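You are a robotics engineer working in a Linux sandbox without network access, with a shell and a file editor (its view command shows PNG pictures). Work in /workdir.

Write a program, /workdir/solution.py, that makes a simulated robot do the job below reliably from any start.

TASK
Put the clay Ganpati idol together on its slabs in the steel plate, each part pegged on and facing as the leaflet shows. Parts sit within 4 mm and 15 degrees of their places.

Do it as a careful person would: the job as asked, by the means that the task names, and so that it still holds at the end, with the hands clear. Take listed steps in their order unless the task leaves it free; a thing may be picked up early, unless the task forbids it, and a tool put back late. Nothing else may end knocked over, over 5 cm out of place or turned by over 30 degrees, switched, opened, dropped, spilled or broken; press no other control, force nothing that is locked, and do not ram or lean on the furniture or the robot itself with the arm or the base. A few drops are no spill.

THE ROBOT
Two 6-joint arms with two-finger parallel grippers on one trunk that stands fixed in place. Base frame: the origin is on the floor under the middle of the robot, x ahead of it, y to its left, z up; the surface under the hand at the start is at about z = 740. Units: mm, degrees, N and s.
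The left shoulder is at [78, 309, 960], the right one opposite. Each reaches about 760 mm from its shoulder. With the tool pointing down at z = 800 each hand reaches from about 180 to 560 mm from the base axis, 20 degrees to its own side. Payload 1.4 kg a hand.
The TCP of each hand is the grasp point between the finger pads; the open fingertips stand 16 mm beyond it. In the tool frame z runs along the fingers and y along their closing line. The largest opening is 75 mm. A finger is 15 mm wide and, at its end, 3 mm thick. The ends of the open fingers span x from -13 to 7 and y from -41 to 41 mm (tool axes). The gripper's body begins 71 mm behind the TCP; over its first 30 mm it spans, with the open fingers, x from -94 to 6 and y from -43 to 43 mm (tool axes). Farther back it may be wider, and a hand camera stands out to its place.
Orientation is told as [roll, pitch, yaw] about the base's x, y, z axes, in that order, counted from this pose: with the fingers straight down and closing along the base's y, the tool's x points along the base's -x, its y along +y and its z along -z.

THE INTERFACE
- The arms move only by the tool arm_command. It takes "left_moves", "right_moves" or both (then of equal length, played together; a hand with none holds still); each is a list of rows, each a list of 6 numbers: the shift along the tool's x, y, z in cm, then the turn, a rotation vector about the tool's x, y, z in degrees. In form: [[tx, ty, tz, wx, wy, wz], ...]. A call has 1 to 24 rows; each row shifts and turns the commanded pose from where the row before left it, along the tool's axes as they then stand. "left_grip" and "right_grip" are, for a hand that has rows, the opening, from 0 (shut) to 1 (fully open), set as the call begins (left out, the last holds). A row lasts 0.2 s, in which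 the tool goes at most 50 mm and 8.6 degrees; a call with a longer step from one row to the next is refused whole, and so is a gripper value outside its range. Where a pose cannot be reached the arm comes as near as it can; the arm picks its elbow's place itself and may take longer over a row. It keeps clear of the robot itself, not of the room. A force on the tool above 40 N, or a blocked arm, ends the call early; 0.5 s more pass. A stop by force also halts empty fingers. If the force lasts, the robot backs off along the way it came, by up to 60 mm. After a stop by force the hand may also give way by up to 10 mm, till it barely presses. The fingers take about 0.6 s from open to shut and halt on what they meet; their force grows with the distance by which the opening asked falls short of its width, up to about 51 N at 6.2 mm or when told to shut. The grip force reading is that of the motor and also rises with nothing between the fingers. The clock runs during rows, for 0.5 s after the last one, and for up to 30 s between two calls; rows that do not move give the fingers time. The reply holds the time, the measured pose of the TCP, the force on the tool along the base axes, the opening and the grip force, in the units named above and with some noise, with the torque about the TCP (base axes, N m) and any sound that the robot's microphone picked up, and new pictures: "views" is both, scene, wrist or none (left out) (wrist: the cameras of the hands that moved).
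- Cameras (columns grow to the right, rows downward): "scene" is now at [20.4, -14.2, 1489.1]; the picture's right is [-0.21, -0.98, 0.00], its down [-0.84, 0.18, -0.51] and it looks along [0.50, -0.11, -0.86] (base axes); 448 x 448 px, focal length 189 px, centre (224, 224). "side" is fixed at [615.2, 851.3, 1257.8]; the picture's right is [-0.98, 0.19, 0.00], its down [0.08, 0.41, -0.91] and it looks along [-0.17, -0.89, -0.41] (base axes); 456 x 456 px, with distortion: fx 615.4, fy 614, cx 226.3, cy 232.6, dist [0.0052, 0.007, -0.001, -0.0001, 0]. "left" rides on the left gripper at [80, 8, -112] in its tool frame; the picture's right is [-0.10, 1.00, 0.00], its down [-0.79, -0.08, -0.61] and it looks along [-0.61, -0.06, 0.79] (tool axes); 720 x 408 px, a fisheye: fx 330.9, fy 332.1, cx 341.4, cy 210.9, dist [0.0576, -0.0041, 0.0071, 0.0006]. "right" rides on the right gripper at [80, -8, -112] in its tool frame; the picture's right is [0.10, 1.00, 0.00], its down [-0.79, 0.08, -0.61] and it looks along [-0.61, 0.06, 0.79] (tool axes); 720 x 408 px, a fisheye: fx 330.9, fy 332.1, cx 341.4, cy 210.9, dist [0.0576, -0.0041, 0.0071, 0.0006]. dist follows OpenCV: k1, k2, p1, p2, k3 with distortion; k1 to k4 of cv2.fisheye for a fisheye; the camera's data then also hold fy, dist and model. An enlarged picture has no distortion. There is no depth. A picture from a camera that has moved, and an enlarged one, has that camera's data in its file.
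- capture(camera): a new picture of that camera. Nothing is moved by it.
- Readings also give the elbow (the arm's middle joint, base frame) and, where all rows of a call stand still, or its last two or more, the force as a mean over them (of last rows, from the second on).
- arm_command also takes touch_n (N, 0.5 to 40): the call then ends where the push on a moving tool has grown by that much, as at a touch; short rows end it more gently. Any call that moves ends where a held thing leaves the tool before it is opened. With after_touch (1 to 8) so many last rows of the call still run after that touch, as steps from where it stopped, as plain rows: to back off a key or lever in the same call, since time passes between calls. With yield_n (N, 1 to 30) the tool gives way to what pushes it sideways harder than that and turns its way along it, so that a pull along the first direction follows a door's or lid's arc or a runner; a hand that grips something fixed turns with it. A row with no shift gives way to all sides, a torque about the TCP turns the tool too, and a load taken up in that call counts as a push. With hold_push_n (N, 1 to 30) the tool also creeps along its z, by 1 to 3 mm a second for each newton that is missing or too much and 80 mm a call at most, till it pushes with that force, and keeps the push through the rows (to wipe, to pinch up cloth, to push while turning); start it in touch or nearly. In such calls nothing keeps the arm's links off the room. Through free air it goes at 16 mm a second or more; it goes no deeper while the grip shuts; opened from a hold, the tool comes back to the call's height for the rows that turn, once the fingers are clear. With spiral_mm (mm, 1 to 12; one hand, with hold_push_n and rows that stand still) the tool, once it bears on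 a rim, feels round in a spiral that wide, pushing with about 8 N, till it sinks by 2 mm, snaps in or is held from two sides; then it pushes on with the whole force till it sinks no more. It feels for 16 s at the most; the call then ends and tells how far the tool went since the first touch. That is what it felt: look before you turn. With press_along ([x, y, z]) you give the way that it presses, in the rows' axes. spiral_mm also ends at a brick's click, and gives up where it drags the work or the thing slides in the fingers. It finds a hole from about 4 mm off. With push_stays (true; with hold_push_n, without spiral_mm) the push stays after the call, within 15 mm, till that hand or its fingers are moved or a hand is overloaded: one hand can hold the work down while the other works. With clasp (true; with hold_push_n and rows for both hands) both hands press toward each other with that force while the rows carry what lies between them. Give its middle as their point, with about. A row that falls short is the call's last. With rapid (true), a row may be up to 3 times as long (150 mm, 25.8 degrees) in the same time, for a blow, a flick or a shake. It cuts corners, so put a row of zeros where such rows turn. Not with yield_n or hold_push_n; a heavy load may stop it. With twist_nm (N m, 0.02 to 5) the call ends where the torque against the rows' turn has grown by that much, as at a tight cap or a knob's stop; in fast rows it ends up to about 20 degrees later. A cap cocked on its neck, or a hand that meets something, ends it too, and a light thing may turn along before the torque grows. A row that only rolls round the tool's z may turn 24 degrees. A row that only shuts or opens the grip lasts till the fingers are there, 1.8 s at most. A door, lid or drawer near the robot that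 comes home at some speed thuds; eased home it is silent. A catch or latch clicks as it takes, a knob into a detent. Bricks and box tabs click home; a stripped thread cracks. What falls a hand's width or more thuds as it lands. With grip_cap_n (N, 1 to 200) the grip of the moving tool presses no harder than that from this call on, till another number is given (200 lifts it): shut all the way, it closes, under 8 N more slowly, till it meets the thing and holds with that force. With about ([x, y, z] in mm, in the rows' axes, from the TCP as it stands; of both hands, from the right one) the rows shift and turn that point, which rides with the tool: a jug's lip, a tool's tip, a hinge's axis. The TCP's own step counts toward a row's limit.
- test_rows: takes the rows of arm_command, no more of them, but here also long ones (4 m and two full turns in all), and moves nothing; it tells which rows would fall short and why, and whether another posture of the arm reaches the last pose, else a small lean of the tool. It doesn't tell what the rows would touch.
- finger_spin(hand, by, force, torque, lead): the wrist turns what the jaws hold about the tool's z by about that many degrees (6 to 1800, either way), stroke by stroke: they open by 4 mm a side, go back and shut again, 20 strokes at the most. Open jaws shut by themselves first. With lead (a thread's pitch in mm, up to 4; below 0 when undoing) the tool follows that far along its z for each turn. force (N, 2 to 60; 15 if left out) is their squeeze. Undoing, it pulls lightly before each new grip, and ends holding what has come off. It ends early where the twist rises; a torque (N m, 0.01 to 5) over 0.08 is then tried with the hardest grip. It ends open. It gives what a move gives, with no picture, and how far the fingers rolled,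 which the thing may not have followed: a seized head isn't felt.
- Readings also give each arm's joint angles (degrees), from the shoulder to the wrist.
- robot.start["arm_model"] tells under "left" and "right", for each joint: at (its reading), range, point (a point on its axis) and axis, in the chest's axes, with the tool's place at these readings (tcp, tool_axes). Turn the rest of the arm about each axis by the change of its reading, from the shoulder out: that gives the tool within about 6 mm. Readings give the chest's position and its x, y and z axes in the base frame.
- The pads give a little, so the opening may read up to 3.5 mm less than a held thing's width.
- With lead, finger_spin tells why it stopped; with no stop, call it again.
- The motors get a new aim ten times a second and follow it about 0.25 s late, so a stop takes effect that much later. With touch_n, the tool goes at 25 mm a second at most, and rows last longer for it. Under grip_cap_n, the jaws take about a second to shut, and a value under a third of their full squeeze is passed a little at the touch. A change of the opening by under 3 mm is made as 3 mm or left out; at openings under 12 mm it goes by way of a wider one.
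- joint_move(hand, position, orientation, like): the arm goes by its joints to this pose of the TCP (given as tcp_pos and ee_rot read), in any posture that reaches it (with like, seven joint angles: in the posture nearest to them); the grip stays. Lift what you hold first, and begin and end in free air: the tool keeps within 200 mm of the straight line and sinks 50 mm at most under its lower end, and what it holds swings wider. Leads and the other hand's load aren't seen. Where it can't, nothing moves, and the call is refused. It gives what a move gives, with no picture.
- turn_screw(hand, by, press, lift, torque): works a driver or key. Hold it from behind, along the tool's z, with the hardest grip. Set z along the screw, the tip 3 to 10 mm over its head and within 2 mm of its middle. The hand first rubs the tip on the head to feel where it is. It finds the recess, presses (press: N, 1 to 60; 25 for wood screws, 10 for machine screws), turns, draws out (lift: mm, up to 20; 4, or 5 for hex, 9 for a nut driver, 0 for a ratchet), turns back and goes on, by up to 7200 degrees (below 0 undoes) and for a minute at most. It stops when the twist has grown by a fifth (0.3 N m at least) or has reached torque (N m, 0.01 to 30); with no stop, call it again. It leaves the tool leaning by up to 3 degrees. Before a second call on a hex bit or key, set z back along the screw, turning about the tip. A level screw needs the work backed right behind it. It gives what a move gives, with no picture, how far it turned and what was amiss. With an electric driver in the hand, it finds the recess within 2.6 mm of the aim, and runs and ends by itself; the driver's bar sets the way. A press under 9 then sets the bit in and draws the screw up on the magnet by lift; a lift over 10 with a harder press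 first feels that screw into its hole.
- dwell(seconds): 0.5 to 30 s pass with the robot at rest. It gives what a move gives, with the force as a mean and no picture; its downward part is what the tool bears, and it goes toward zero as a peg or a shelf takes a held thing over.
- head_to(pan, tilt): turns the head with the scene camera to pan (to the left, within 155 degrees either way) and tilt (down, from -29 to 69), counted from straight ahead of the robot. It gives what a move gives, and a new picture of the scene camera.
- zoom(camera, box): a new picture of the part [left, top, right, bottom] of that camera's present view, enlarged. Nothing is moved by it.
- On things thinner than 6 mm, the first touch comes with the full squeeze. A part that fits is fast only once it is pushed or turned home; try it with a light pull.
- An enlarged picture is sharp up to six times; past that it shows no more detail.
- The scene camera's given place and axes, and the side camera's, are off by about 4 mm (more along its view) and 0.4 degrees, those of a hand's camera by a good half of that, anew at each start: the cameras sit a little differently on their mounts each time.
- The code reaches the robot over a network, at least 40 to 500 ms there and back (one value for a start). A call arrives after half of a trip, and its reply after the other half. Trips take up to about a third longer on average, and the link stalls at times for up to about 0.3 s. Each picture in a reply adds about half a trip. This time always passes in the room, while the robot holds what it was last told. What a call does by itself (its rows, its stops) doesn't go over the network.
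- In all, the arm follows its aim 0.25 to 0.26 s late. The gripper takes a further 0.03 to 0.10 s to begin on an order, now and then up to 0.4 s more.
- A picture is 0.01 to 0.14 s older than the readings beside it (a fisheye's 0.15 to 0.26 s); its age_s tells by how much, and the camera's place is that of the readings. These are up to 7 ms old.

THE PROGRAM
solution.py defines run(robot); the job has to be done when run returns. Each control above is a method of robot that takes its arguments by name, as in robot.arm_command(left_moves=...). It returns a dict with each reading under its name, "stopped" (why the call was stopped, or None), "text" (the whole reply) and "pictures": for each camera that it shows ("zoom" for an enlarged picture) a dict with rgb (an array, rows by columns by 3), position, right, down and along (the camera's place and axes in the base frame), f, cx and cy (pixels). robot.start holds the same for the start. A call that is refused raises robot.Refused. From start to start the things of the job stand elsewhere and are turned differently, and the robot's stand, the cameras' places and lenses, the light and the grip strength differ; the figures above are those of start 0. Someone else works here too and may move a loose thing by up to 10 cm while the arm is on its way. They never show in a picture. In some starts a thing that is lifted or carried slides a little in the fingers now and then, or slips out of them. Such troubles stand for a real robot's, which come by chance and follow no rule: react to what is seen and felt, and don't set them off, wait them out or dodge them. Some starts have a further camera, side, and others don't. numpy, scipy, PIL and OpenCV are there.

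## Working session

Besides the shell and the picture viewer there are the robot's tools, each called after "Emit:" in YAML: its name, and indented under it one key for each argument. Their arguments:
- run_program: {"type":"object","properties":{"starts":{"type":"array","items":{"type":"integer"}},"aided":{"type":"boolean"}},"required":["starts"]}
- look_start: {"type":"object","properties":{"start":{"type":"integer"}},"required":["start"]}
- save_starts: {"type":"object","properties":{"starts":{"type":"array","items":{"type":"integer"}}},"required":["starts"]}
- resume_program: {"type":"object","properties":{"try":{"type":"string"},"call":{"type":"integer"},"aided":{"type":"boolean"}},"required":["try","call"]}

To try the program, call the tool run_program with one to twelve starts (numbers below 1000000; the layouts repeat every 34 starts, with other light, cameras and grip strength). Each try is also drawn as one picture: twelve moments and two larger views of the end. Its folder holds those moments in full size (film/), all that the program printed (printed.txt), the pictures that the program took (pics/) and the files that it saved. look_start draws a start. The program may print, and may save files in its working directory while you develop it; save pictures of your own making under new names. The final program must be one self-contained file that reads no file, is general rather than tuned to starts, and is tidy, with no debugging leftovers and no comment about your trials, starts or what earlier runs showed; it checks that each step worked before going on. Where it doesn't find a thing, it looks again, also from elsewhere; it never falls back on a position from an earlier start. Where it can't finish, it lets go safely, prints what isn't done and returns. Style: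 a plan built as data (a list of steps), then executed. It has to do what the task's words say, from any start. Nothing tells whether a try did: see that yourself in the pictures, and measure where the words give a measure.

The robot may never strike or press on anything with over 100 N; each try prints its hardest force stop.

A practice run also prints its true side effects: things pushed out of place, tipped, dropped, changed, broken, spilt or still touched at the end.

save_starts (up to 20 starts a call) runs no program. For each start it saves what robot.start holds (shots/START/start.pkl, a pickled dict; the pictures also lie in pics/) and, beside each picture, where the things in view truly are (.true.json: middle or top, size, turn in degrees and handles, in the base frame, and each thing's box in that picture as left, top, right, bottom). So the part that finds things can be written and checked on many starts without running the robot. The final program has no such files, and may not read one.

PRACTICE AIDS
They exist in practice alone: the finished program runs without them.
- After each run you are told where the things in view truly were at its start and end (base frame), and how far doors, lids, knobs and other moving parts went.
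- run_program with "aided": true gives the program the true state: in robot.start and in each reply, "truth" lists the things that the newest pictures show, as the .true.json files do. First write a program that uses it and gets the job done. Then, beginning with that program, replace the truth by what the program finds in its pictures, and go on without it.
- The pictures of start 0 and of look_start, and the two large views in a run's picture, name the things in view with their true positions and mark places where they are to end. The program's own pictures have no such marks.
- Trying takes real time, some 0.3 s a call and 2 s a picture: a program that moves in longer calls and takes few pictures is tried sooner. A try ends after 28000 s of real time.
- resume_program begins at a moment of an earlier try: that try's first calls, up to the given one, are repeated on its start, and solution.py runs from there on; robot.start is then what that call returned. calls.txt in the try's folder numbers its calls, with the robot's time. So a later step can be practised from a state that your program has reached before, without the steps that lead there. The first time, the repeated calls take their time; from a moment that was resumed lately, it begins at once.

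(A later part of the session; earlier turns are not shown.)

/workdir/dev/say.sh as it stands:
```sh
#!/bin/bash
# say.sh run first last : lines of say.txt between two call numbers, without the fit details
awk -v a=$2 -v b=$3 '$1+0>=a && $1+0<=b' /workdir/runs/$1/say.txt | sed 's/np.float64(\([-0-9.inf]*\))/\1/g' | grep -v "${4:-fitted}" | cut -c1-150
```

View /workdir/runs/027_start144/film.png

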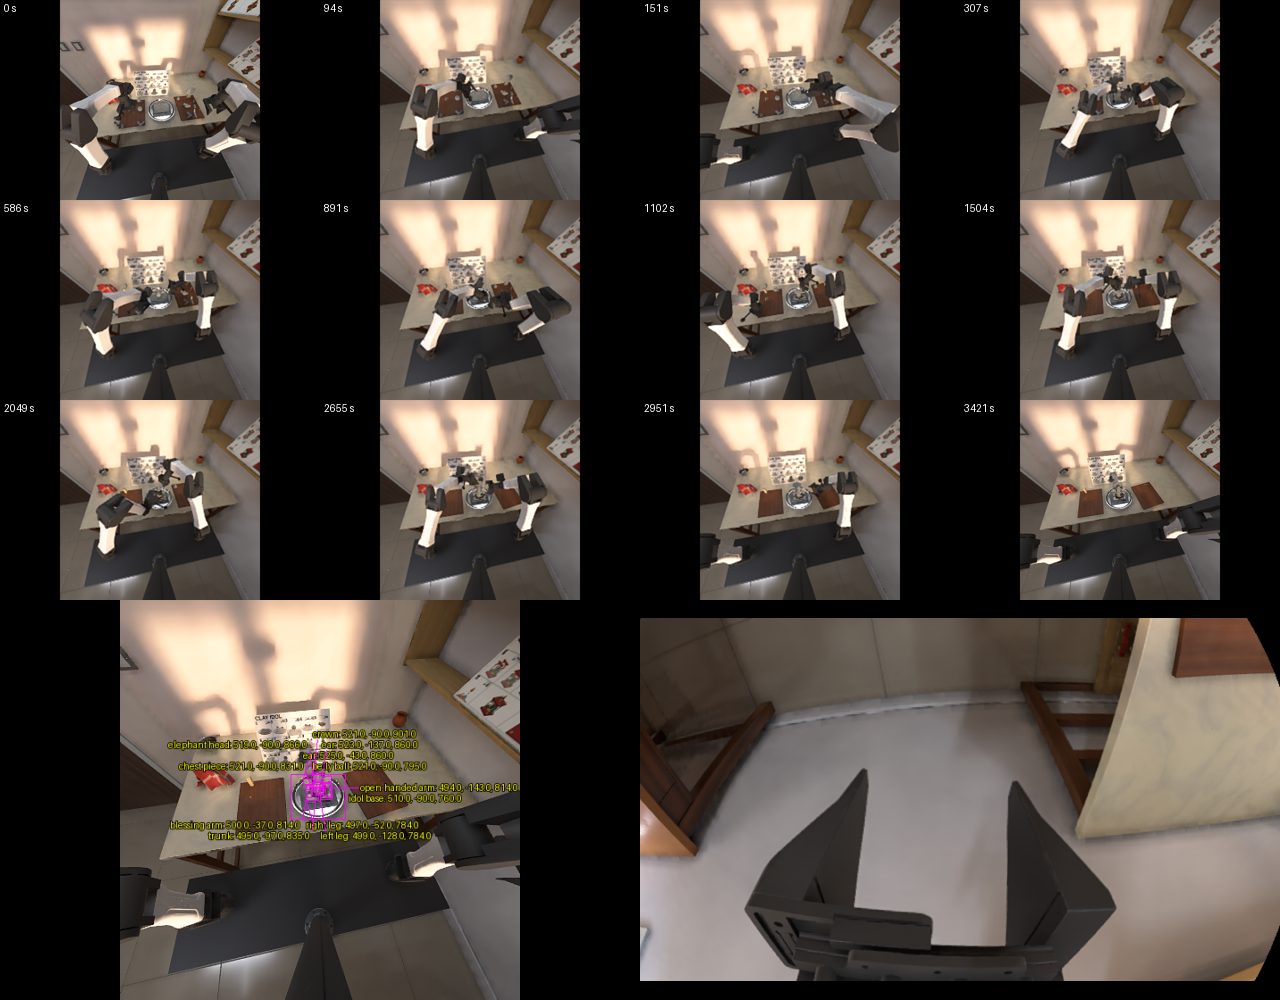

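```bash
cd /workdir; bash dev/say.sh 027_start142 355 730 "XXX"
```

```text
355 t442 seen belly False 0.99 [-1.  -1.7 -2.1]
355 t442 direct [(2.2, 'left'), (0.9, 'right')]
355 t442 PICK belly right 55 24 
357 t452 arrived 3.3
361 t457 arrived 5.8
365 t460 sighted 0.99 [2.6 3.3 5.1] [ 0.6  0.1 -0.1]
370 t466 arrived 3.5
372 t467 sighted 0.99 [-0.5 -0.3 -0. ] [ 0.  -0.2 -0.1]
378 t474 sighted 0.99 [-0.6  0.6 -0.2] [ 0.2 -0.1 -0.1]
385 t484 gripped 55.4 54.2 17.1 [-0.   0.5 -2.9]
391 t492 load 1 0.97 [-0.6 -0.1  0.5] [-0.1 -1.2  0.1] 54.2
391 t492 STATE belly cpu 50
391 t492 onward [(0.3, 'seat')]
391 t492 way True 0.15 True
397 t499 arrived 3.4
399 t500 load 1 0.99 [ 0.1  0.  -0.7] [ 0.2  0.3 -0.1] 54.2
405 t508 arrived 4.5
410 t511 fitted idol [ 0.4  0.3 -0.2  0.4  1.8 -0.1] cam [0.5 1.2 0.4] ('load', array([ 0.3,  1.8, -0.1,  0.2,  0.1, -0.2]))
410 t511 shares 0.93 0.94 [38.1  1.7]
417 t518 fitted idol [-0.2  0.1  0.   0.   0.2  0.1] cam [0.4 1.2 0.6] ('load', array([-0. ,  0. , -0. , -0.2, -0. ,  0.2]))
417 t518 shares 0.88 0.93 [17.6  0.6]
433 t544 lowered -0.41 []
437 t546 fitted idol [ 0.1 -0.   0.1 -0.3  1.  -0.2] cam [-0.   1.9  0.2] ('load', array([-0.4, -0.6,  0.1,  0.2,  0.1, -0.4]))
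437 t546 shares 0.96 0.94 [-0.  0.]
447 t559 fitted idol [ 0.1 -0.2 -0.1  0.7 -1.5  0.2] cam [0.6 0.6 0.4] ('belly', array([-0.5,  0.1, -0.1, -0. , -0.2, -0. ]))
447 t559 shares 0.96 0.93 [0.4 0.2]
447 t559 STATE right leg cpu 52
449 t562 arrived 3.9
454 t568 arrived 1.5
457 t570 seen right_leg False 0.9 [ 1.8 -5.  -9.8]
457 t570 direct []
457 t570 detours left 0 []
457 t570 detours right 36 [(37.1, 'rest'), (15.2, 'pass')]
457 t570 PICK right_leg right 27 1 
460 t586 arrived 1.4
462 t587 sighted 0.78 [ 0.1 -0.5  0.7] [-0.7 -1.3  0.1]
468 t594 sighted 0.75 [-0.1 -0.2 -0.4] [-0.9 -1.3 -0.1]
474 t603 gripped 26.6 25.4 16.5 [-0.8  1.  -0.2]
480 t611 load 14 0.73 [-0.9  0.1  1.8] [ 3.7  0.1 -0.5] 25.4
480 t611 STATE right leg cpu 64
480 t611 onward [(34.6, 'rest'), (9.9, 'pass')]
486 t620 arrived 2.4
486 t620 way True 0.15 True
492 t629 arrived 2.5
494 t630 load 14 0.75 [-0.1  0.9 -0. ] [-2.6  0.6  0.1] 25.2
497 t634 arrived 2.9
500 t636 sighted 0.73 [-3.8 -0.9 -6.3] [0.7 0.3 0.7]
502 t638 arrived 2.7
504 t639 sighted 0.67 [ 0.1 -0.2 -0.5] [0.2 0.3 0. ]
510 t646 sighted 0.65 [-0.3 -0.2 -0.1] [-0.2  0.2 -0.1]
517 t656 gripped 62.5 62.5 16.7 [-0.4 -0.7 -1.1]
525 t666 load 14 0.73 [ 0.2 -0.3  1.4] [-1.3  5.3  0.5] 62.5
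525 t666 STATE right leg cpu 66
525 t666 onward [(1.7, 'seat')]
531 t676 arrived 2.6
531 t676 way True 0.15 True
537 t685 arrived 5.0
539 t686 load 1 0.8 [-1.1  0.9 -0.1] [-2.1 -0.8 -1.1] 62.5
543 t692 arrived 4.8
549 t696 fitted idol [-0.4 -0.1 -0.  -0.5 -1.3 -0.6] cam [ 0.9 -3.6 -0.8] ('load', array([ 1.6,  0.7,  0.5, -0.2, -1.2,  0. ]))
549 t696 shares 0.67 0.95 [42.3  1.4]
556 t704 fitted idol [-0.1 -0.   0.1  0.9  1.1  0.3] cam [ 1.7 -2.6 -0.6] ('load', array([-1.8, -0.8,  1.4,  1.5, -0.2,  0.3]))
556 t704 shares 0.6 0.93 [16.   1.1]
575 t735 lowered 14.38 []
578 t736 fitted idol [ 0.  -0.1 -0.2 -0.7  0.1 -0.1] cam [ 1.  -2.1 -0.9] ('load', array([-0.4,  0.5,  0.1,  0.4, -0. , -0.6]))
578 t736 shares 0.6 0.93 [14.2  2. ]
584 t743 fitted idol [-0.1 -0.   0.1  0.6  0.2  0.1] cam [ 1.7 -2.1 -0.8] ('load', array([ 1.3, -3.3, -0.1, -0.1,  0. , -0. ]))
584 t743 shares 0.66 0.93 [18.   0.5]
598 t771 lowered 13.88 []
601 t772 fitted idol [ 0.1  0.  -0.1 -0.   0.2 -0.1] cam [ 1.4 -1.5 -0.7] ('load', array([ 0.7, -0.8,  0.3,  0.2, -0. , -0.3]))
601 t772 shares 0.61 0.92 [14.3  1.8]
607 t779 fitted idol [ 0.  -0.   0.1  0.1  0.   0. ] cam [ 1.6 -1.4 -0.6] ('load', array([ 0.4, -0.2,  0.3, -0.1,  0.1,  0.1]))
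607 t779 shares 0.62 0.92 [18.3  2.3]
622 t808 lowered 14.63 []
625 t808 fitted idol [-0.   0.  -0.1 -0.3 -0.4  0. ] cam [ 1.  -1.6 -1. ] ('load', array([-0.1,  0.2,  0.1,  0.2,  0.1, -0.1]))
625 t808 shares 0.62 0.91 [14.1  5. ]
630 t814 fitted idol [ 0.  -0.1 -0.2 -0.7 -0.6  0.4] cam [ 0.6 -1.8 -0.5] ('load', array([ 0.1, -0.1, -0.2,  0. ,  0. , -0.1]))
630 t814 shares 0.63 0.94 [18.7  2.5]
645 t839 lowered 13.68 []
648 t840 fitted idol [ 0.   0.   0.1  0.4  0.5 -0.4] cam [ 0.7 -1.7 -0.9] ('load', array([-0.2, -0.1,  0. ,  0.1, -0. ,  0. ]))
648 t840 shares 0.64 0.95 [13.5  2.3]
658 t856 fitted idol [-0.  -0.   0.1  0.4  0.2  0. ] cam [ 1.2 -1.3 -1. ] ('load', array([ 0. ,  0.4, -0.1, -0.2, -0. ,  0.1]))
658 t856 shares 0.66 0.93 [20.5  1.6]
673 t884 lowered 14.22 []
676 t885 fitted idol [-0.1  0.1  0.1 -0.   0.3 -0. ] cam [ 0.9 -1.2 -1. ] ('load', array([-0.1, -0.4,  0.3,  0.2,  0.1,  0. ]))
676 t885 shares 0.65 0.91 [13.9  3.7]
681 t891 fitted idol [-0.  -0.1 -0.1  0.  -0.2  0.4] cam [ 1.1 -1.3 -0.7] ('load', array([ 0.2,  0.2,  0.1, -0.1, -0. , -0. ]))
681 t891 shares 0.68 0.94 [18.9  1.1]
696 t916 lowered 13.63 []
699 t918 fitted idol [ 0.   0.  -0.1 -0.3 -0.2  0. ] cam [ 0.6 -1.4 -0.6] ('load', array([-0.3,  0.1, -0.2,  0. , -0.1, -0. ]))
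699 t918 shares 0.62 0.92 [13.9  2.8]
704 t925 TROUBLE right leg it does not go onto its peg
706 t927 STATE right leg cpu 74
708 t930 arrived 2.6
712 t937 arrived 0.8
724 t951 arrived 2.6
726 t952 fitted idol [ 0.3  0.3  0.3  0.5  0.4 -1.5] cam [ 2.1 -0.1 -0.7] [-0.5  2.3 -0.2] ('belly', array([-0.6, -0.2, -0.2,  0.1, -0.2,  0.4]))
726 t952 AUDIT right bolster 0.67 [0.5 1.2]; left bolster 0.96 [0.6 0.7]; belly 0.91 [0.5 0.3];
726 t952 STATE right leg cpu 76
726 t952 onward [(8.0, 'seat')]
```

```bash
cd /workdir && bash dev/say.sh 027_start142 0 172 "fitted\|arrived" | head -60; cat src/72_looking.py
```

```text
32 t19 base 0.44 [ 429.1 -138.   735.2]
32 t19 base 0.17 [ 430.7 -158.4  729.5]
32 t19 base 0.79 [ 439.7 -138.   734.8]
32 t19 base 0.19 [ 430.3 -119.2  730.1]
100 t121 matched [1 1 1 1 1 0 1 1 1 1 1 1]
159 t202 matched [1 1 1 1 1 1 1 1 1 1 1]
163 t208 calibrated [0.5 0.8 0.2 0.7 1.4 0.3 0.4 0.4 0.6 1.2 0.5 0.7 0.3 0.9 0.6 0.5 0.8 0.8 0.5 0.6] [-2.2 -3.5  0. ]
163 t208 STATE right bolster cpu 26
171 t218 seen bolster False 0.99 [-3.  -2.5 -0. ]
171 t218 hole -0.0 0
171 t218 seen mouse False 0.91 [-2.8 -2.2  0.8]
171 t218 direct [(7.3, 'left'), (9.3, 'right')]
171 t218 PICK bolster left 51 36 
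# ======================================================================== finding out where things are

NEIGHBOURHOOD = 95.0


def is_gone(share, length):
    """Whether so little of an outline is borne out that the thing can't be there."""
    return share < 0.3 and length > 40


class Scout:
    """Keeps the room up to date with the cameras."""

    def __init__(self, rig):
        self.rig, self.robot, self.scene_error, self.inspected = rig, rig.robot, np.eye(4), []

    @property
    def room(self):
        return self.rig.room

    def overview(self, pan=-10, tilt=58):
        """The table as the scene camera shows it with the empty arms out of the way."""
        for arm in self.rig.arms:
            self.rig.step_aside(arm)
        whole = View.of(self.robot.head_to(pan=pan, tilt=tilt)['pictures']['scene'])
        uv = whole.project([(x, y, TABLE) for x in range(180, 860, 20) for y in range(-760, 560, 20)])
        tiles, side = [], 75
        for top in np.arange(uv[:, 1].min(), uv[:, 1].max() - 12, 62):
            u = uv[(uv[:, 1] >= top) & (uv[:, 1] < top + side), 0]
            for left in np.linspace(u.min(), u.max() - side, int(np.ceil((np.ptp(u) - side) / 64)) + 1):
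                corner = np.clip([left, top], 0, len(whole.rgb) - side).astype(int)
                reply = self.robot.zoom(camera='scene', box=[*corner.tolist(), *(corner + side).tolist()])
                tiles.append(View.of(reply['pictures']['zoom']))
        plan = mosaic(tiles, whole, (150, -800), (930, 620))
        plan.T = self.scene_error @ plan.T
        return plan

    def locate_slabs(self):
        """An overview that shows the slabs, and their pose."""
        for pan, tilt in ((-10, 58), (-22, 52), (2, 62)):
            plan = self.overview(pan, tilt)
            base = find_base(plan)
            if base is not None:
                error = pose(p=(base[:3, 3] - plan.eye) * (TABLE - base[2, 3]) / (base[2, 3] - plan.eye[2]))
                return plan, base, error
        raise Trouble('the slabs are not to be seen')

    def survey(self):
        """Finds the slabs, the furniture and the parts roughly, from above."""
        plan, base, error = self.locate_slabs()
        self.scene_error, plan.T, base = error @ self.scene_error, error @ plan.T, error @ base
        self.rig.room, self.rig.doubt = Room(base, *find_furniture(plan, base)), 18
        self.guess(plan, False)

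    def guess(self, plan, in_plate):
        """Puts what an overview shows in the place of earlier guesses, as far as it explains the clay there."""
        def shows(piece, known):
            region = silhouette(piece, plan)
            return not region.any() or unexplained(plan, known)[region].mean() > 0.3

        room, earlier = self.room, self.room.loose
        room.loose = [piece for piece in earlier if piece.sure and shows(piece, [])]
        room.loose += recognise(plan, self.missing(), room.pieces(), room.levels,
                                lambda at: room.on_table(at) and (in_plate or not room.in_plate(at)))
        room.loose += [piece for piece in earlier if piece not in room.loose and shows(piece, room.pieces())]
        keep('plan', plan, room)  # dev

    def missing(self):
        """The kinds of the parts that are neither seated, nor held, nor surely found."""
        kinds = [step.kind for step in PLAN if step.name not in self.room.seated]
        for piece in [arm.load for arm in self.rig.arms if arm.load] + [piece for piece in self.room.loose if piece.sure]:
            if piece.kind in kinds:
                kinds.remove(piece.kind)
        return kinds

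    def calibrate(self):
        """Learns the arms' errors from the pegs of the bare slabs, seen in many postures."""
        rig, base, sightings = self.rig, self.room.base, []
        for arm in rig.arms:
            visited, matched = [arm.q], [True]
            while sum(matched) <= 10 and len(visited) < 20:
                rig.visit(arm, rig.vantages(arm, apply(base, BASE_PEGS), (200, 400), (25, 88),
                                            lambda ways, q: -cdist(q, visited).min(1) / 20))
                visited.append(arm.q)
                view = arm.look(base[:3, 3] + 25 * Z, 130)
                match = match_base_pegs(view, base, 50)
                matched.append(bool(match))
                if match:
                    sightings.append(Sighting(view, arm.posture, *match))
                elif not any(matched[-5:]):
                    raise Trouble('the slabs are not where they were seen')
            log('matched', np.int8(matched))  # dev
            rig.step_aside(arm)
        models = {arm.hand: arm.model for arm in rig.arms}
        misses = calibrate(sightings, models, base)[1] if sightings else []
        sightings = [sighting for sighting, miss in zip(sightings, misses) if miss < 2.5]
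        if min(sum(sighting.view.hand == hand for sighting in sightings) for hand in HANDS) < 5:
            raise Trouble('the pegs on the slabs do not show well enough')
        found, misses = calibrate(sightings, models, base)
        log('calibrated', misses, (found - base)[:3, 3])  # dev
        self.room.move(found @ inv(base))
        self.scene_error, rig.doubt = found @ inv(base) @ self.scene_error, 0

    def take_vantage(self, arm, centre, pieces, earlier, ranges=(220, 340), elevations=(20, 85)):
        """Brings a camera to see a place or the pieces there from another side than earlier pictures did."""
        def dislike(ways, _):
            return 8 * np.maximum(ways @ sides.T - 0.4, 0).max(1, initial=0) + 3 * (ways[:, 2] - 0.75) ** 2

        sides = np.reshape([unit(view.eye - centre) for view in earlier], (-1, 3))
        points = centre + 15 * np.r_[bearing(np.arange(0, 360, 90), 0), [Z]]
        if norm((arm.other.tool[:3, 3] - centre)[:2]) < 260:
            self.rig.step_aside(arm.other)
        self.rig.visit(arm, self.rig.vantages(arm, points, ranges, elevations, dislike, pieces))

    def inspect(self, centre, pieces=()):
        """Looks at a place closely and brings the loose parts there up to date; gives those, and the pictures."""
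        def near(at, radius=0.0):
            return (norm((at - centre)[:2]) < NEIGHBOURHOOD + 0.3 * radius and room.on_table(at)
                    and all(view.shows(view.project(at), 0.5 * radius * view.scale(at)) for view in views))

        arm = min((arm for arm in self.rig.arms if not arm.load), key=lambda arm: norm(centre - SHOULDER[arm.hand]))
        room, views = self.room, []
        for _ in range(2):
            self.take_vantage(arm, centre, pieces, views)
            views.append(arm.look(centre, 135))
        if room.in_plate(centre):
            self.fit_idol([view.facing(centre, 135, 2) for view in views], centre, 8)
        expected = [piece for piece in room.loose if piece in pieces or near(piece.centre, piece.radius)]
        found = [piece for piece in sorted(expected, key=lambda piece: -piece.share) if self.confirm(piece, views)]
        unseated = [step.kind for step in PLAN if step.name not in room.seated]
        for view in views:
            for piece in recognise(view.facing(centre, 135, 1.6), unseated, room.pieces(), room.levels, near):
                expected.append(piece)
                room.loose.append(piece)
                if self.confirm(piece, views):
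                    found.append(piece)
                    alike = [other for other in room.loose if other.sure and other.kind is piece.kind]
                    for other in alike if len(alike) > unseated.count(piece.kind) else []:
                        other.sure = other in found
        for piece in expected:
            if piece not in found and not self.is_bare(piece, views):
                room.loose.append(piece)
        for piece, twin in itertools.combinations(sorted(found, key=lambda piece: -piece.share), 2):
            if twin in room.loose and piece.distance(apply(twin.T, thinned(twin.solid.points, 100))).mean() < 4:
                room.loose.remove(twin)
        self.inspected.append(centre)
        return [piece for piece in found if piece in room.loose], views

    def is_bare(self, piece, views):
        """Whether pictures show a piece's place, and no clay there but that of other parts."""
        known, clay = self.room.pieces(), []
        for view in close_ups(piece, views):
            points, normals = piece.rim(view.eye, [*known, *view.hidden_by], 2, view)
            if len(points):
                clay += list(sample(unexplained(view, known), view.project(points - 3 * normals)[None])[0])
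        under_others = any(other.distance(piece.centre[None])[0] < 5 for other in known)
        return np.mean(clay) < 0.2 if len(clay) > piece.radius else under_others

    def confirm(self, piece, views):
        """Makes sure of a loose piece from close pictures, or strikes it off."""
        known = self.room.hiding(piece)
        seen = tested([piece], close_ups(piece, views), known)[0] if piece.sure else piece
        if not piece.sure or seen.share < piece.share - 0.12:
            seen = identify(piece, views, known, self.room.levels)
        log('seen', piece.kind.shape.__name__, piece.sure, round(seen.share, 2), seen.centre - piece.centre)  # dev
        keep('confirm', seen, views, known)  # dev
        piece.sure = seen.share > 0.62
        if piece.sure:
            piece.T, piece.share = rolled_right(seen, views).T, seen.share
        else:
            self.room.loose.remove(piece)
        return piece.sure

    def find(self, kind, seat):
        """The loose part of a kind that lies nearest to a seat, as close pictures have just shown it, and those."""
        looked = []
        for search in (list, self.look_over, lambda: self.unseen_places(looked[:1])):
            places, before = search(), len(looked)
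            while True:
                likely = sorted((piece for piece in self.room.loose if piece.kind is kind
                                 and sum(norm(piece.centre - at) < 25 for at in looked[before:]) <= 2 * piece.sure),
                                key=lambda piece: norm(piece.centre - seat) - 300 * piece.sure)[:1]
                if not likely and not places:
                    break
                centre = likely[0].centre if likely else places.pop(0)
                looked += [centre] * len(likely)
                with contextlib.suppress(OutOfReach):
                    found, views = self.inspect(centre, likely)
                    for piece in found:
                        if piece.kind is kind and (piece in likely or norm(piece.centre - centre) < 25):
                            return piece, views
        raise Lost('it is nowhere to be seen')

    def look_over(self):
        """Renews the guesses from a new overview; gives their places."""
        self.guess(self.overview(), True)
        return [piece.centre for piece in sorted(self.room.loose, key=lambda piece: piece.share) if not piece.sure]

    def unseen_places(self, last_seen):
        """Places all over the table: first those round where a part was last seen, or else on the boards."""
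        room = self.room
        places = np.array([(room.base[0, 3] + ahead, y, BOARD)
                           for ahead in range(-190, 280, 115) for y in range(-690, 500, 115)])
        places = places[room.on_table(places)]
        if last_seen:
            return list(places[np.argsort(norm(places - last_seen[0]))])
        ranks = np.min([np.maximum(board.distance(places), 0) for board in room.levels], 0)
        ranks += 300 * room.in_plate(places) + 300 * (cdist(places, [*self.inspected, Z]).min(1) < 50)
        return list(places[np.argsort(ranks)])

    def fit_idol(self, views, pivot, reach, doubted=(), holder=None, swing=4.0):
        """Fits the seated parts and a holder's load to pictures, in the first one's reckoning; gives their shares."""
        room, idol = self.room, loosely(np.eye(4), pivot, (0.4, 0.4, 0.7), reach / 3)
        things = {}
        for name, piece in room.seated.items():
            play = (0, 0) if name == 'slabs' else ((2, 2, 6), 1.2) if name in doubted else ((0.8, 0.8, 2), 0.4)
            things[name] = piece.solid, (*idol, *loosely(piece.T, apply(piece.T, piece.kind.hole), *play))
        if holder:
            things['load'] = holder.load.solid, (holder.tool, *loosely(holder.load.T, PINCH, (2, swing, 2), (2, 1, 2)))
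        shots = [Shot(view, () if view is views[0] else loosely(view.T, pivot, 0.4, reach / 2), things, room.loose)
                 for view in views]
        for shot in shots if reach > 4 else []:
            slide([shot], shot.camera[1] if shot is not shots[0] else idol[1], reach)
        fit(shots, (3, 2.5, 2, 1.3, 0.9, 0.9))
        log('fitted', 'idol', idol[1].x, 'cam', *(shot.camera[1].x[3:] for shot in shots[1:]),  # dev
            *((name, things[name][1][-2].x) for name in (['load'] if holder else [*doubted][-1:])))  # dev
        keep('observe', shots)  # dev
        for name, piece in room.seated.items():
            piece.T = end_of(things[name][1])
        if holder:
            holder.load.T = inv(holder.tool) @ end_of(things['load'][1])
        return {name: agreement(shots, name) for name in things}

    def review(self, doubted, may_have_moved=True):
        """Looks at the idol from several sides; gives the shares of its parts."""
        room = self.room
        centre, views = apply(room.base, (0, 0, 60)), []
        for arm in self.rig.arms:
            for _ in range(0 if arm.load else 3 if arm.other.load else 2):
                self.take_vantage(arm, centre, list(room.seated.values()), views, (260, 380), (12, 60))
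                views.append(arm.look(centre, 135, 2))
        shares = self.fit_idol(views, centre, 8, doubted)
        if may_have_moved and shares['slabs'][0] < 0.35:
            _, base, error = self.locate_slabs()
            room.move_idol(error @ base)
            return self.review(doubted, False)
        for name in doubted:
            if shares[name][0] < 0.5 and room.seated[name].kind not in (SLABS, TRUNK):
                shares[name] = max(shares[name][0], self.seek_turned(room.seated[name], views)), shares[name][1]
        room.level()
        return shares

    def seek_turned(self, piece, views):
        """Gives the share of a seated part that has turned on its peg, and its pose then; or else 0."""
        foot, yaws = apply(piece.T, piece.kind.hole), np.arange(0, 360 / piece.kind.alike, 24)
        best = tested([Piece(piece.kind, turned(piece.T, yaw * Z, foot)) for yaw in yaws], close_ups(piece, views),
                      self.room.pieces(piece))[0]
        log('turned', round(best.share, 2), rotvec((best.T @ inv(piece.T))[:3, :3]))  # dev
        if best.share < 0.65:
            return 0.0
        piece.T = best.T
        return best.share
```

```bash
cd /workdir && cat src/49_recognise.py src/43_parts.py; cat dev/show.py
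```

```text
# ======================================================================== telling the loose parts and how they lie

class Piece(Body):
    """A part at a pose. share is how much of its outline the pictures bore out; sure tells that close ones did."""

    def __init__(self, kind, T, share=0.0, worth=0.0):
        super().__init__(kind.solid, T)
        self.kind, self.share, self.worth, self.sure = kind, share, worth, False


def set_down(kind, T, boards, way=-Z):
    """The pose moved along a way until the part rests on the table or a board."""
    points, way = apply(T, kind.solid.points[::7]), way / -way[2]
    drop = points[:, 2].min() - TABLE - 6
    for _ in range(2):
        drop = (points[:, 2] - level_at(boards, points + drop * way)).min()
    return shifted(T, drop * way)


def stood_up(R):
    return rot(np.cross(R[:, 2], Z), angle(R[:, 2], Z)) @ R


def unexplained(view, known):
    """The map of clay without what known bodies cover."""
    clay = view.clay.copy()
    for body in known:
        if isinstance(body, Body):
            clay[silhouette(body, view, 1.5)] = 0
    return clay


def suggestions(view, region, kinds, boards, whole):
    """Pieces whose outline suits a region of a picture that faces it, or a part of it; the likeliest first."""
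    pieces = []
    for kind in kinds:
        level = BOARD - 6 + (-kind.low[2] if kind is HALO else 0.5 * kind.solid.radius)
        scale = view.scale(view.on_level(view.c, level))
        areas = region.sum() / scale ** 2 * np.array((0.7, 1.45) if whole else (0.15, 3))
        worth, axes, uv = likenesses(kind.solid, view, scale, region, areas)
        tilts = angle(axes[:, :, 2], Z)
        for pool, count in ((tilts < 17, 2), (tilts >= 17, 4)):
            for _ in range(count if kind.alike < ROUND else count // 2):
                if pool.any():
                    k = np.flatnonzero(pool)[worth[pool].argmax()]
                    R, centre = stood_up(axes[k]) if tilts[k] < 17 else axes[k], view.on_level(uv[k], level)
                    T = set_down(kind, pose(R, centre - R @ kind.solid.centre), boards, centre - view.eye)
                    pieces.append(Piece(kind, T, worth=worth[k] * (1.15 if tilts[k] < 17 else 1)))
                    like = angle(axes[:, :, 2], R[:, 2]) < 30
                    pool &= ~(like & ((angle(axes[:, :, 0], R[:, 0]) < 30) | (kind.alike == ROUND)))
    return sorted(pieces, key=lambda piece: -piece.worth)[:14 if whole else 24]


def tested(pieces, views, known):
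    """The pieces fitted to pictures from one side or more, the one that explains them best first."""
    gains = [unexplained(view, known) - 2 * (1 - view.clay) * view.rgb.any(2) for view in views]
    results = []
    for piece in pieces:
        upright, alone = piece.T[2, 2] > 0.999, len(views) == 1
        chain = loosely(piece.T, piece.centre, (1.5, 1.5, 15) if upright else 15, (6, 6, 1.5 if alone else 3))
        shots = [Shot(view, () if alone else loosely(view.T, piece.centre, 0, 0.8), {piece: (piece.solid, chain)}, known)
                 for view in views]
        fit(shots, np.maximum(piece.radius / np.array([9, 13, 20, 40]), [2.5, 2, 1.3, 1]), max(1.2, piece.radius / 28))
        share, length = agreement(shots, piece)
        result = Piece(piece.kind, end_of(chain), share, (share - 1) * length)
        for shot, gain in zip(shots, gains):
            scale = shot.picture.scale(pieces[0].centre)
            result.worth += gain[silhouette(result, shot.view)].sum() / scale ** 2 / 12
            if piece in shot.rims:
                outline = grown(marked(shot.view, shot.traced(piece)[2]), max(1.1, piece.radius / 28) * scale)
                result.worth += norm(shot.view.edges[outline]).sum() / scale / 2
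        result.worth -= len(views) * (piece.kind is not TRUNK) * min(angle(result.T[:3, 2], Z) / 3, 14)
        results.append(result)
    return sorted(results, key=lambda piece: -piece.worth)


def recognise(view, wanted, known, boards, possible):
    """Finds loose parts of the wanted kinds in a picture, apart from known bodies, where possible(piece) holds."""
    wanted, known, found = list(wanted), list(known), []
    for whole, least in ((True, 0.72), (False, 0.6), (False, 0.45)):
        options = []
        for blob in blobs(grown(grown(unexplained(view, known) > 0.5, -2), 2), 60) if wanted else ():
            uv = pixels_of(blob)
            centre = view.on_level((uv.min(0) + uv.max(0)) / 2, BOARD + 10)
            size = norm(uv.max(0) - uv.min(0)) / 2 / view.scale(centre)
            if 7 < size < 240 and possible(centre):
                close = view.facing(centre, size + 25, 1.6)
                region = close.repaint(view, np.uint8(blob)) > 0
                likely = tested(suggestions(close, region, dict.fromkeys(wanted), boards, whole), [close], known)
                options.append([piece for piece in likely if piece.worth > 0.75 * likely[0].worth or not whole])
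        while options := [rest for option in options if (rest := [piece for piece in option if piece.kind in wanted])]:
            best = options.pop(int(np.argmax([option[0].share for option in options])))[0]
            if best.share > least and best.worth > 0:
                wanted.remove(best.kind)
                known.append(front_kept(best, X - Z / 4))
                found.append(best)
    return found


def close_ups(piece, views):
    return [view.facing(piece.centre, 1.15 * piece.radius + 22, np.clip(90 / piece.radius, 1.4, 2.6)) for view in views]


def identify(piece, views, known, boards):
    """The piece as close pictures from several sides show it, whichever way it was thought to lie."""
    centre, views, pieces = piece.centre, close_ups(piece, views), [piece]
    for view in views:
        near = np.zeros(view.clay.shape, np.uint8)
        cv2.circle(near, np.int32(view.c), int((piece.radius + 10) * view.scale(centre)), 1, -1)
        region = (unexplained(view, known) > 0.5) & (near > 0)
        if region.sum() > 100:
            pieces += suggestions(view, region, [piece.kind], boards, False)
    best = tested(pieces, views, known)[0]
    count = 1 if piece.kind.alike > 1 else 2 if best.share > 0.87 else 10
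    axes = [R @ rot(Z, 360 * k / count) for R in (best.T[:3, :3], frame(Z, best.T[:3, 0])) for k in range(count)]
    pieces = [Piece(best.kind, pose(R, best.centre - R @ best.solid.centre)) for R in axes]
    return front_kept(tested(pieces, views, known)[0], piece.T[:3, 1])


def rolled_right(piece, views):
    """A bolster's outline doesn't tell its roll: its hole is where the pictures show a dark spot, or else below."""
    if piece.kind is BOLSTER:
        rolls = piece.T @ turned(np.eye(4), np.outer(np.arange(0, 360, 6), X), -Z)
        spots = apply(rolls, BOLSTER.hole + 5.5 * np.array([0 * X, X, -X, Y, -Y]))
        darkness, down = np.zeros(len(rolls)), rolls[rolls[:, 2, 2].argmax()]
        for view in close_ups(piece, views):
            grey = sample(view.rgb, view.project(spots)).mean(-1) + 1
            in_sight = rolls[:, :3, 2] @ unit(piece.centre - view.eye) > 0.4
            darkness = np.maximum(darkness, in_sight * (1 - grey[:, 0] / grey[:, 1:].min(1)))
        log('hole', round(darkness.max(), 2), round(angle(down[:3, 2], piece.T[:3, 2])))  # dev
        if darkness.max() > 0.35:
            piece.T = rolls[darkness.argmax()]
        elif angle(down[:3, 2], piece.T[:3, 2]) > 35:
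            piece.T = down
    return piece


def front_kept(piece, back):
    """The outlines of the halo and the belly don't tell their fronts; this takes their backs to point a given way."""
    if piece.kind in (HALO, BELLY):
        turns = piece.T @ pose(rot(Z, np.arange(0, 360, 180 if piece.kind is HALO else 1)))
        piece.T = turns[(turns[:, :3, 1] @ back).argmax()]
    return piece
# ======================================================================== the kinds of parts, and their places

@dataclass(frozen=True)
class Kind:
    """A shape within two corners, the place where it takes its peg, and the turns about z that leave it alike."""
    shape: object
    low: tuple
    high: tuple
    hole: tuple
    alike: int = 1
    way_in: tuple = (0, 0, -1)

    def solid(self):
        return Solid(self.shape, self.low, self.high, float(np.clip(norm(np.subtract(self.high, self.low)) / 140, 0.6, 1.3)))


ROUND = 24
SLABS = Kind(slabs, (-101, -91, 0), (101, 81, 40), (0, 0, 0))
BOLSTER = Kind(bolster, (-26, -13, -11), (26, 13, 12), (0, 0, -9.7), 2)
BELLY = Kind(belly, (-28, -28, -28), (28, 28, 28), (0, 0, -27.8), ROUND)
RIGHT_LEG = Kind(right_leg, (-34, -35, -17), (34, 35, 18), (-14.6, -13, -15.8))
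LEFT_LEG = Kind(left_leg, (-34, -35, -17), (34, 35, 18), (14.6, -13, -15.8))
CHEST = Kind(chest, (-41, -23, -21), (41, 22, 22), (0, -0.5, -20.5))
BLESSING_ARM = Kind(blessing_arm, (-13, -32, -24), (12, 32, 25), (1.2, -2.8, -23))
OPEN_ARM = Kind(open_arm, (-10, -44, -24), (15, 41, 25), (1.35, 5, -23))
HEAD = Kind(head, (-23, -27, -27), (23, 27, 27), (0, 2.1, -26.5))
TRUNK = Kind(trunk, (-10, -26, -51), (28, 16, 12), (0, 0, 0), way_in=tuple(bearing(90, -20)))
EAR = Kind(ear, (-22, -8, -22), (23, 8, 23), (-13.6, 0, -22.7))
CROWN = Kind(crown, (-22, -22, -22), (22, 22, 22), (0, 0, -21.5), ROUND)
MOUSE = Kind(mouse, (-21, -11, -10), (22, 11, 12), (2.3, 0.6, -9.2))
MODAK = Kind(modak, (-10, -10, -11), (10, 10, 11), (0, 0, -11.8), ROUND)
HALO = Kind(halo, (-53, -8, -79), (53, 8, 80), (0, 0, -79))
FINGER = Kind(finger, (-95, 0, -63), (8, 23, 17), (0, 0, 0))
WRIST = Kind(wrist, (-96, -45, -190), (106, 45, -60), (0, 0, 0))


@dataclass(frozen=True)
class Step:
    """A part goes on a peg of another: the peg's foot in that one's axes, its length, and the part's turn on it."""
    name: str
    kind: Kind
    on: str
    peg: tuple
    length: float
    yaw: float = 0.0


PLAN = [
    Step('right bolster', BOLSTER, 'slabs', (-56.4, 43.7, 27.0), 11.0),
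    Step('left bolster', BOLSTER, 'slabs', (56.4, 43.7, 27.0), 11.0),
    Step('belly', BELLY, 'slabs', (0, 10.4, 27.0), 11.4),
    Step('right leg', RIGHT_LEG, 'slabs', (-52.4, -25.9, 27.0), 11.6),
    Step('left leg', LEFT_LEG, 'slabs', (52.4, -25.9, 27.0), 11.6),
    Step('mouse', MOUSE, 'slabs', (40.4, -72.3, 14.8), 8.6),
    Step('chest', CHEST, 'belly', (0, 0, 15.0), 12.5),
    Step('blessing arm', BLESSING_ARM, 'right leg', (-14.2, -0.1, 7.1), 10.0),
    Step('open-handed arm', OPEN_ARM, 'left leg', (14.2, -0.1, 7.1), 10.0),
    Step('head', HEAD, 'chest', (0, -0.5, 8.9), 12.4),
    Step('trunk', TRUNK, 'head', (0, -19.4, -10.9), 15.5),
    Step('right ear', EAR, 'chest', (-32.2, 1.5, 8.9), 12.4, 180),
    Step('left ear', EAR, 'chest', (32.2, 1.5, 8.9), 12.4),
    Step('crown', CROWN, 'head', (0, 2.1, 15.0), 11.0),
    Step('modak', MODAK, 'open-handed arm', (1.5, -30.7, -15.2), 10.0),
    Step('halo', HALO, 'slabs', (0, 53.7, 27.0), 11.3),
]
STEPS = {step.name: step for step in PLAN}
"""python dev/show.py run n1 n2 ...: draws the fits logged at those call numbers;  c a b: creep lines"""
import sys; sys.path.insert(0,'/workdir/dev')
from data import *
import lib
def body(t): return Body(getattr(lib,t[0]).solid,t[1])
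def view_of(d):
    v=View(cv2.imdecode(d['jpg'],1),d['T'],d['f'],d['c']); v.hand=d['hand']; v.hidden_by=[body(t) for t in d['hidden']]; return v
def score(sh):
    for n in sh.rims:
        _,_,uv,d=sh.traced(n); m,s=nearest_edges(sh.picture,uv,d,.9); sh.matches[n]=1.5*np.array([(np.minimum(2*s,1)*np.exp(-(m/.9)**4)).sum(),len(uv)])
def shot_of(s):
    sh=Shot(view_of(s['view']),(),{n:(getattr(lib,k).solid,(T,)) for n,(k,T) in s['things'].items()},[body(t) for t in s['blockers']]); sh.trace(1.5); score(sh); return sh
def draw(sh,size=380):
    im=sh.picture.rgb.copy(); k=size/im.shape[1]; im=cv2.resize(im,(size,size),interpolation=cv2.INTER_AREA if k<1 else cv2.INTER_LINEAR)
    for n in sh.rims:
        _,_,uv,d=sh.traced(n); m,s=nearest_edges(sh.picture,uv,d,.9)
        for p,a in zip(uv,(s>.2)&(abs(m)<.8)): cv2.circle(im,tuple((p*k*16-8).astype(int)),10,(0,255,0) if a else (255,0,0),-1,cv2.LINE_AA,4)
    return im
def sheet(ims,cols=4,out='/workdir/tmp/a.png'):
    cols=min(cols,len(ims)); ims=ims+[ims[0]*0]*(-len(ims)%cols); cv2.imwrite(out,np.concatenate([np.concatenate(ims[i:i+cols],1) for i in range(0,len(ims),cols)])[...,::-1])
if __name__=='__main__':
    L=load('/workdir/runs/'+sys.argv[1])
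    if sys.argv[2]=='c':
        for e in L:
            if e['_name']=='creep' and int(sys.argv[3])<=e['_n']<=int(sys.argv[4]): l,a,p,f=e['v']; print(e['_n'],'%.1f'%l,a,'%.1f'%p,f)
    else:
        ims=[]
        for e in L:
            if 'shots' in e and str(e['_n']) in sys.argv[2:]:
                for s in e['shots'][-2:]: im=draw(shot_of(s)); cv2.putText(im,'%d %s'%(e['_n'],e['_name']),(4,14),0,.45,(255,255,0)); ims.append(im)
        sheet(ims)
```

```bash
cd /workdir && python dev/show.py 027_start142 457 480 549 1453 1543 && bash dev/say.sh 027_start142 1440 1600 "fitted\|arrived" | head -30
```

```text
1443 t1969 STATE left leg cpu 118
1453 t1980 seen left_leg False 0.83 [ 1.5 -2.2 -6.3]
1453 t1980 direct []
1453 t1980 detours left 48 [(37.0, 'rest'), (15.2, 'pass')]
1453 t1980 detours right 45 [(37.4, 'rest'), (21.0, 'pass')]
1453 t1980 PICK left_leg left 27 23 
1460 t2000 sighted 0.84 [0.3 0.7 0. ] [ 0.1 -0.1  0.5]
1465 t2006 sighted 0.82 [-0.2  0.2 -0.3] [-0.1 -0.2 -0.2]
1477 t2025 TROUBLE left leg the fingers met something on their way
1479 t2026 STATE left leg cpu 130
1491 t2037 seen left_leg True 0.82 [-0.2 -0.5  0.6]
1491 t2037 direct []
1491 t2037 detours left 46 [(38.9, 'rest'), (17.4, 'pass')]
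1491 t2037 detours right 49 [(39.9, 'rest'), (23.0, 'pass')]
1491 t2037 PICK left_leg left 27 12 
1499 t2058 sighted 0.83 [-0.1  0.7  0.6] [ 0.8 -1.5  0.4]
1505 t2064 sighted 0.83 [ 0.6  0.5 -0.3] [ 0.8 -0.9  0.3]
1513 t2076 gripped 26.6 25.0 17.1 [-0.  -0.8  0.5]
1519 t2083 load 1 0.83 [-0.7  0.1  1.6] [-0.5 -1.1 -0.1] 25.0
1519 t2083 STATE left leg cpu 141
1519 t2083 onward [(36.2, 'rest'), (14.2, 'pass')]
1521 t2086 way True 0.15 True
1529 t2096 load 1 0.76 [ 1.7 -1.   0.7] [ 2.9 -0.7  0.2] 24.7
1535 t2103 sighted 0.73 [-1.2  2.5 -2.3] [-0.2  0.2  0.7]
1541 t2110 sighted 0.83 [-0.1 -0.4  0.3] [ 0.9 -0.   0.3]
1546 t2116 sighted 0.82 [ 0.3 -0.7 -0.4] [ 1.2 -0.1  0.8]
1552 t2125 gripped 62.6 62.6 16.8 [ 0.8 -0.1 -0.3]
1561 t2136 load 1 0.83 [ 1.  -0.5  0.4] [-0.9 -4.8 -0.6] 62.6
1561 t2136 STATE left leg cpu 142
1561 t2136 onward [(1.5, 'seat')]
```

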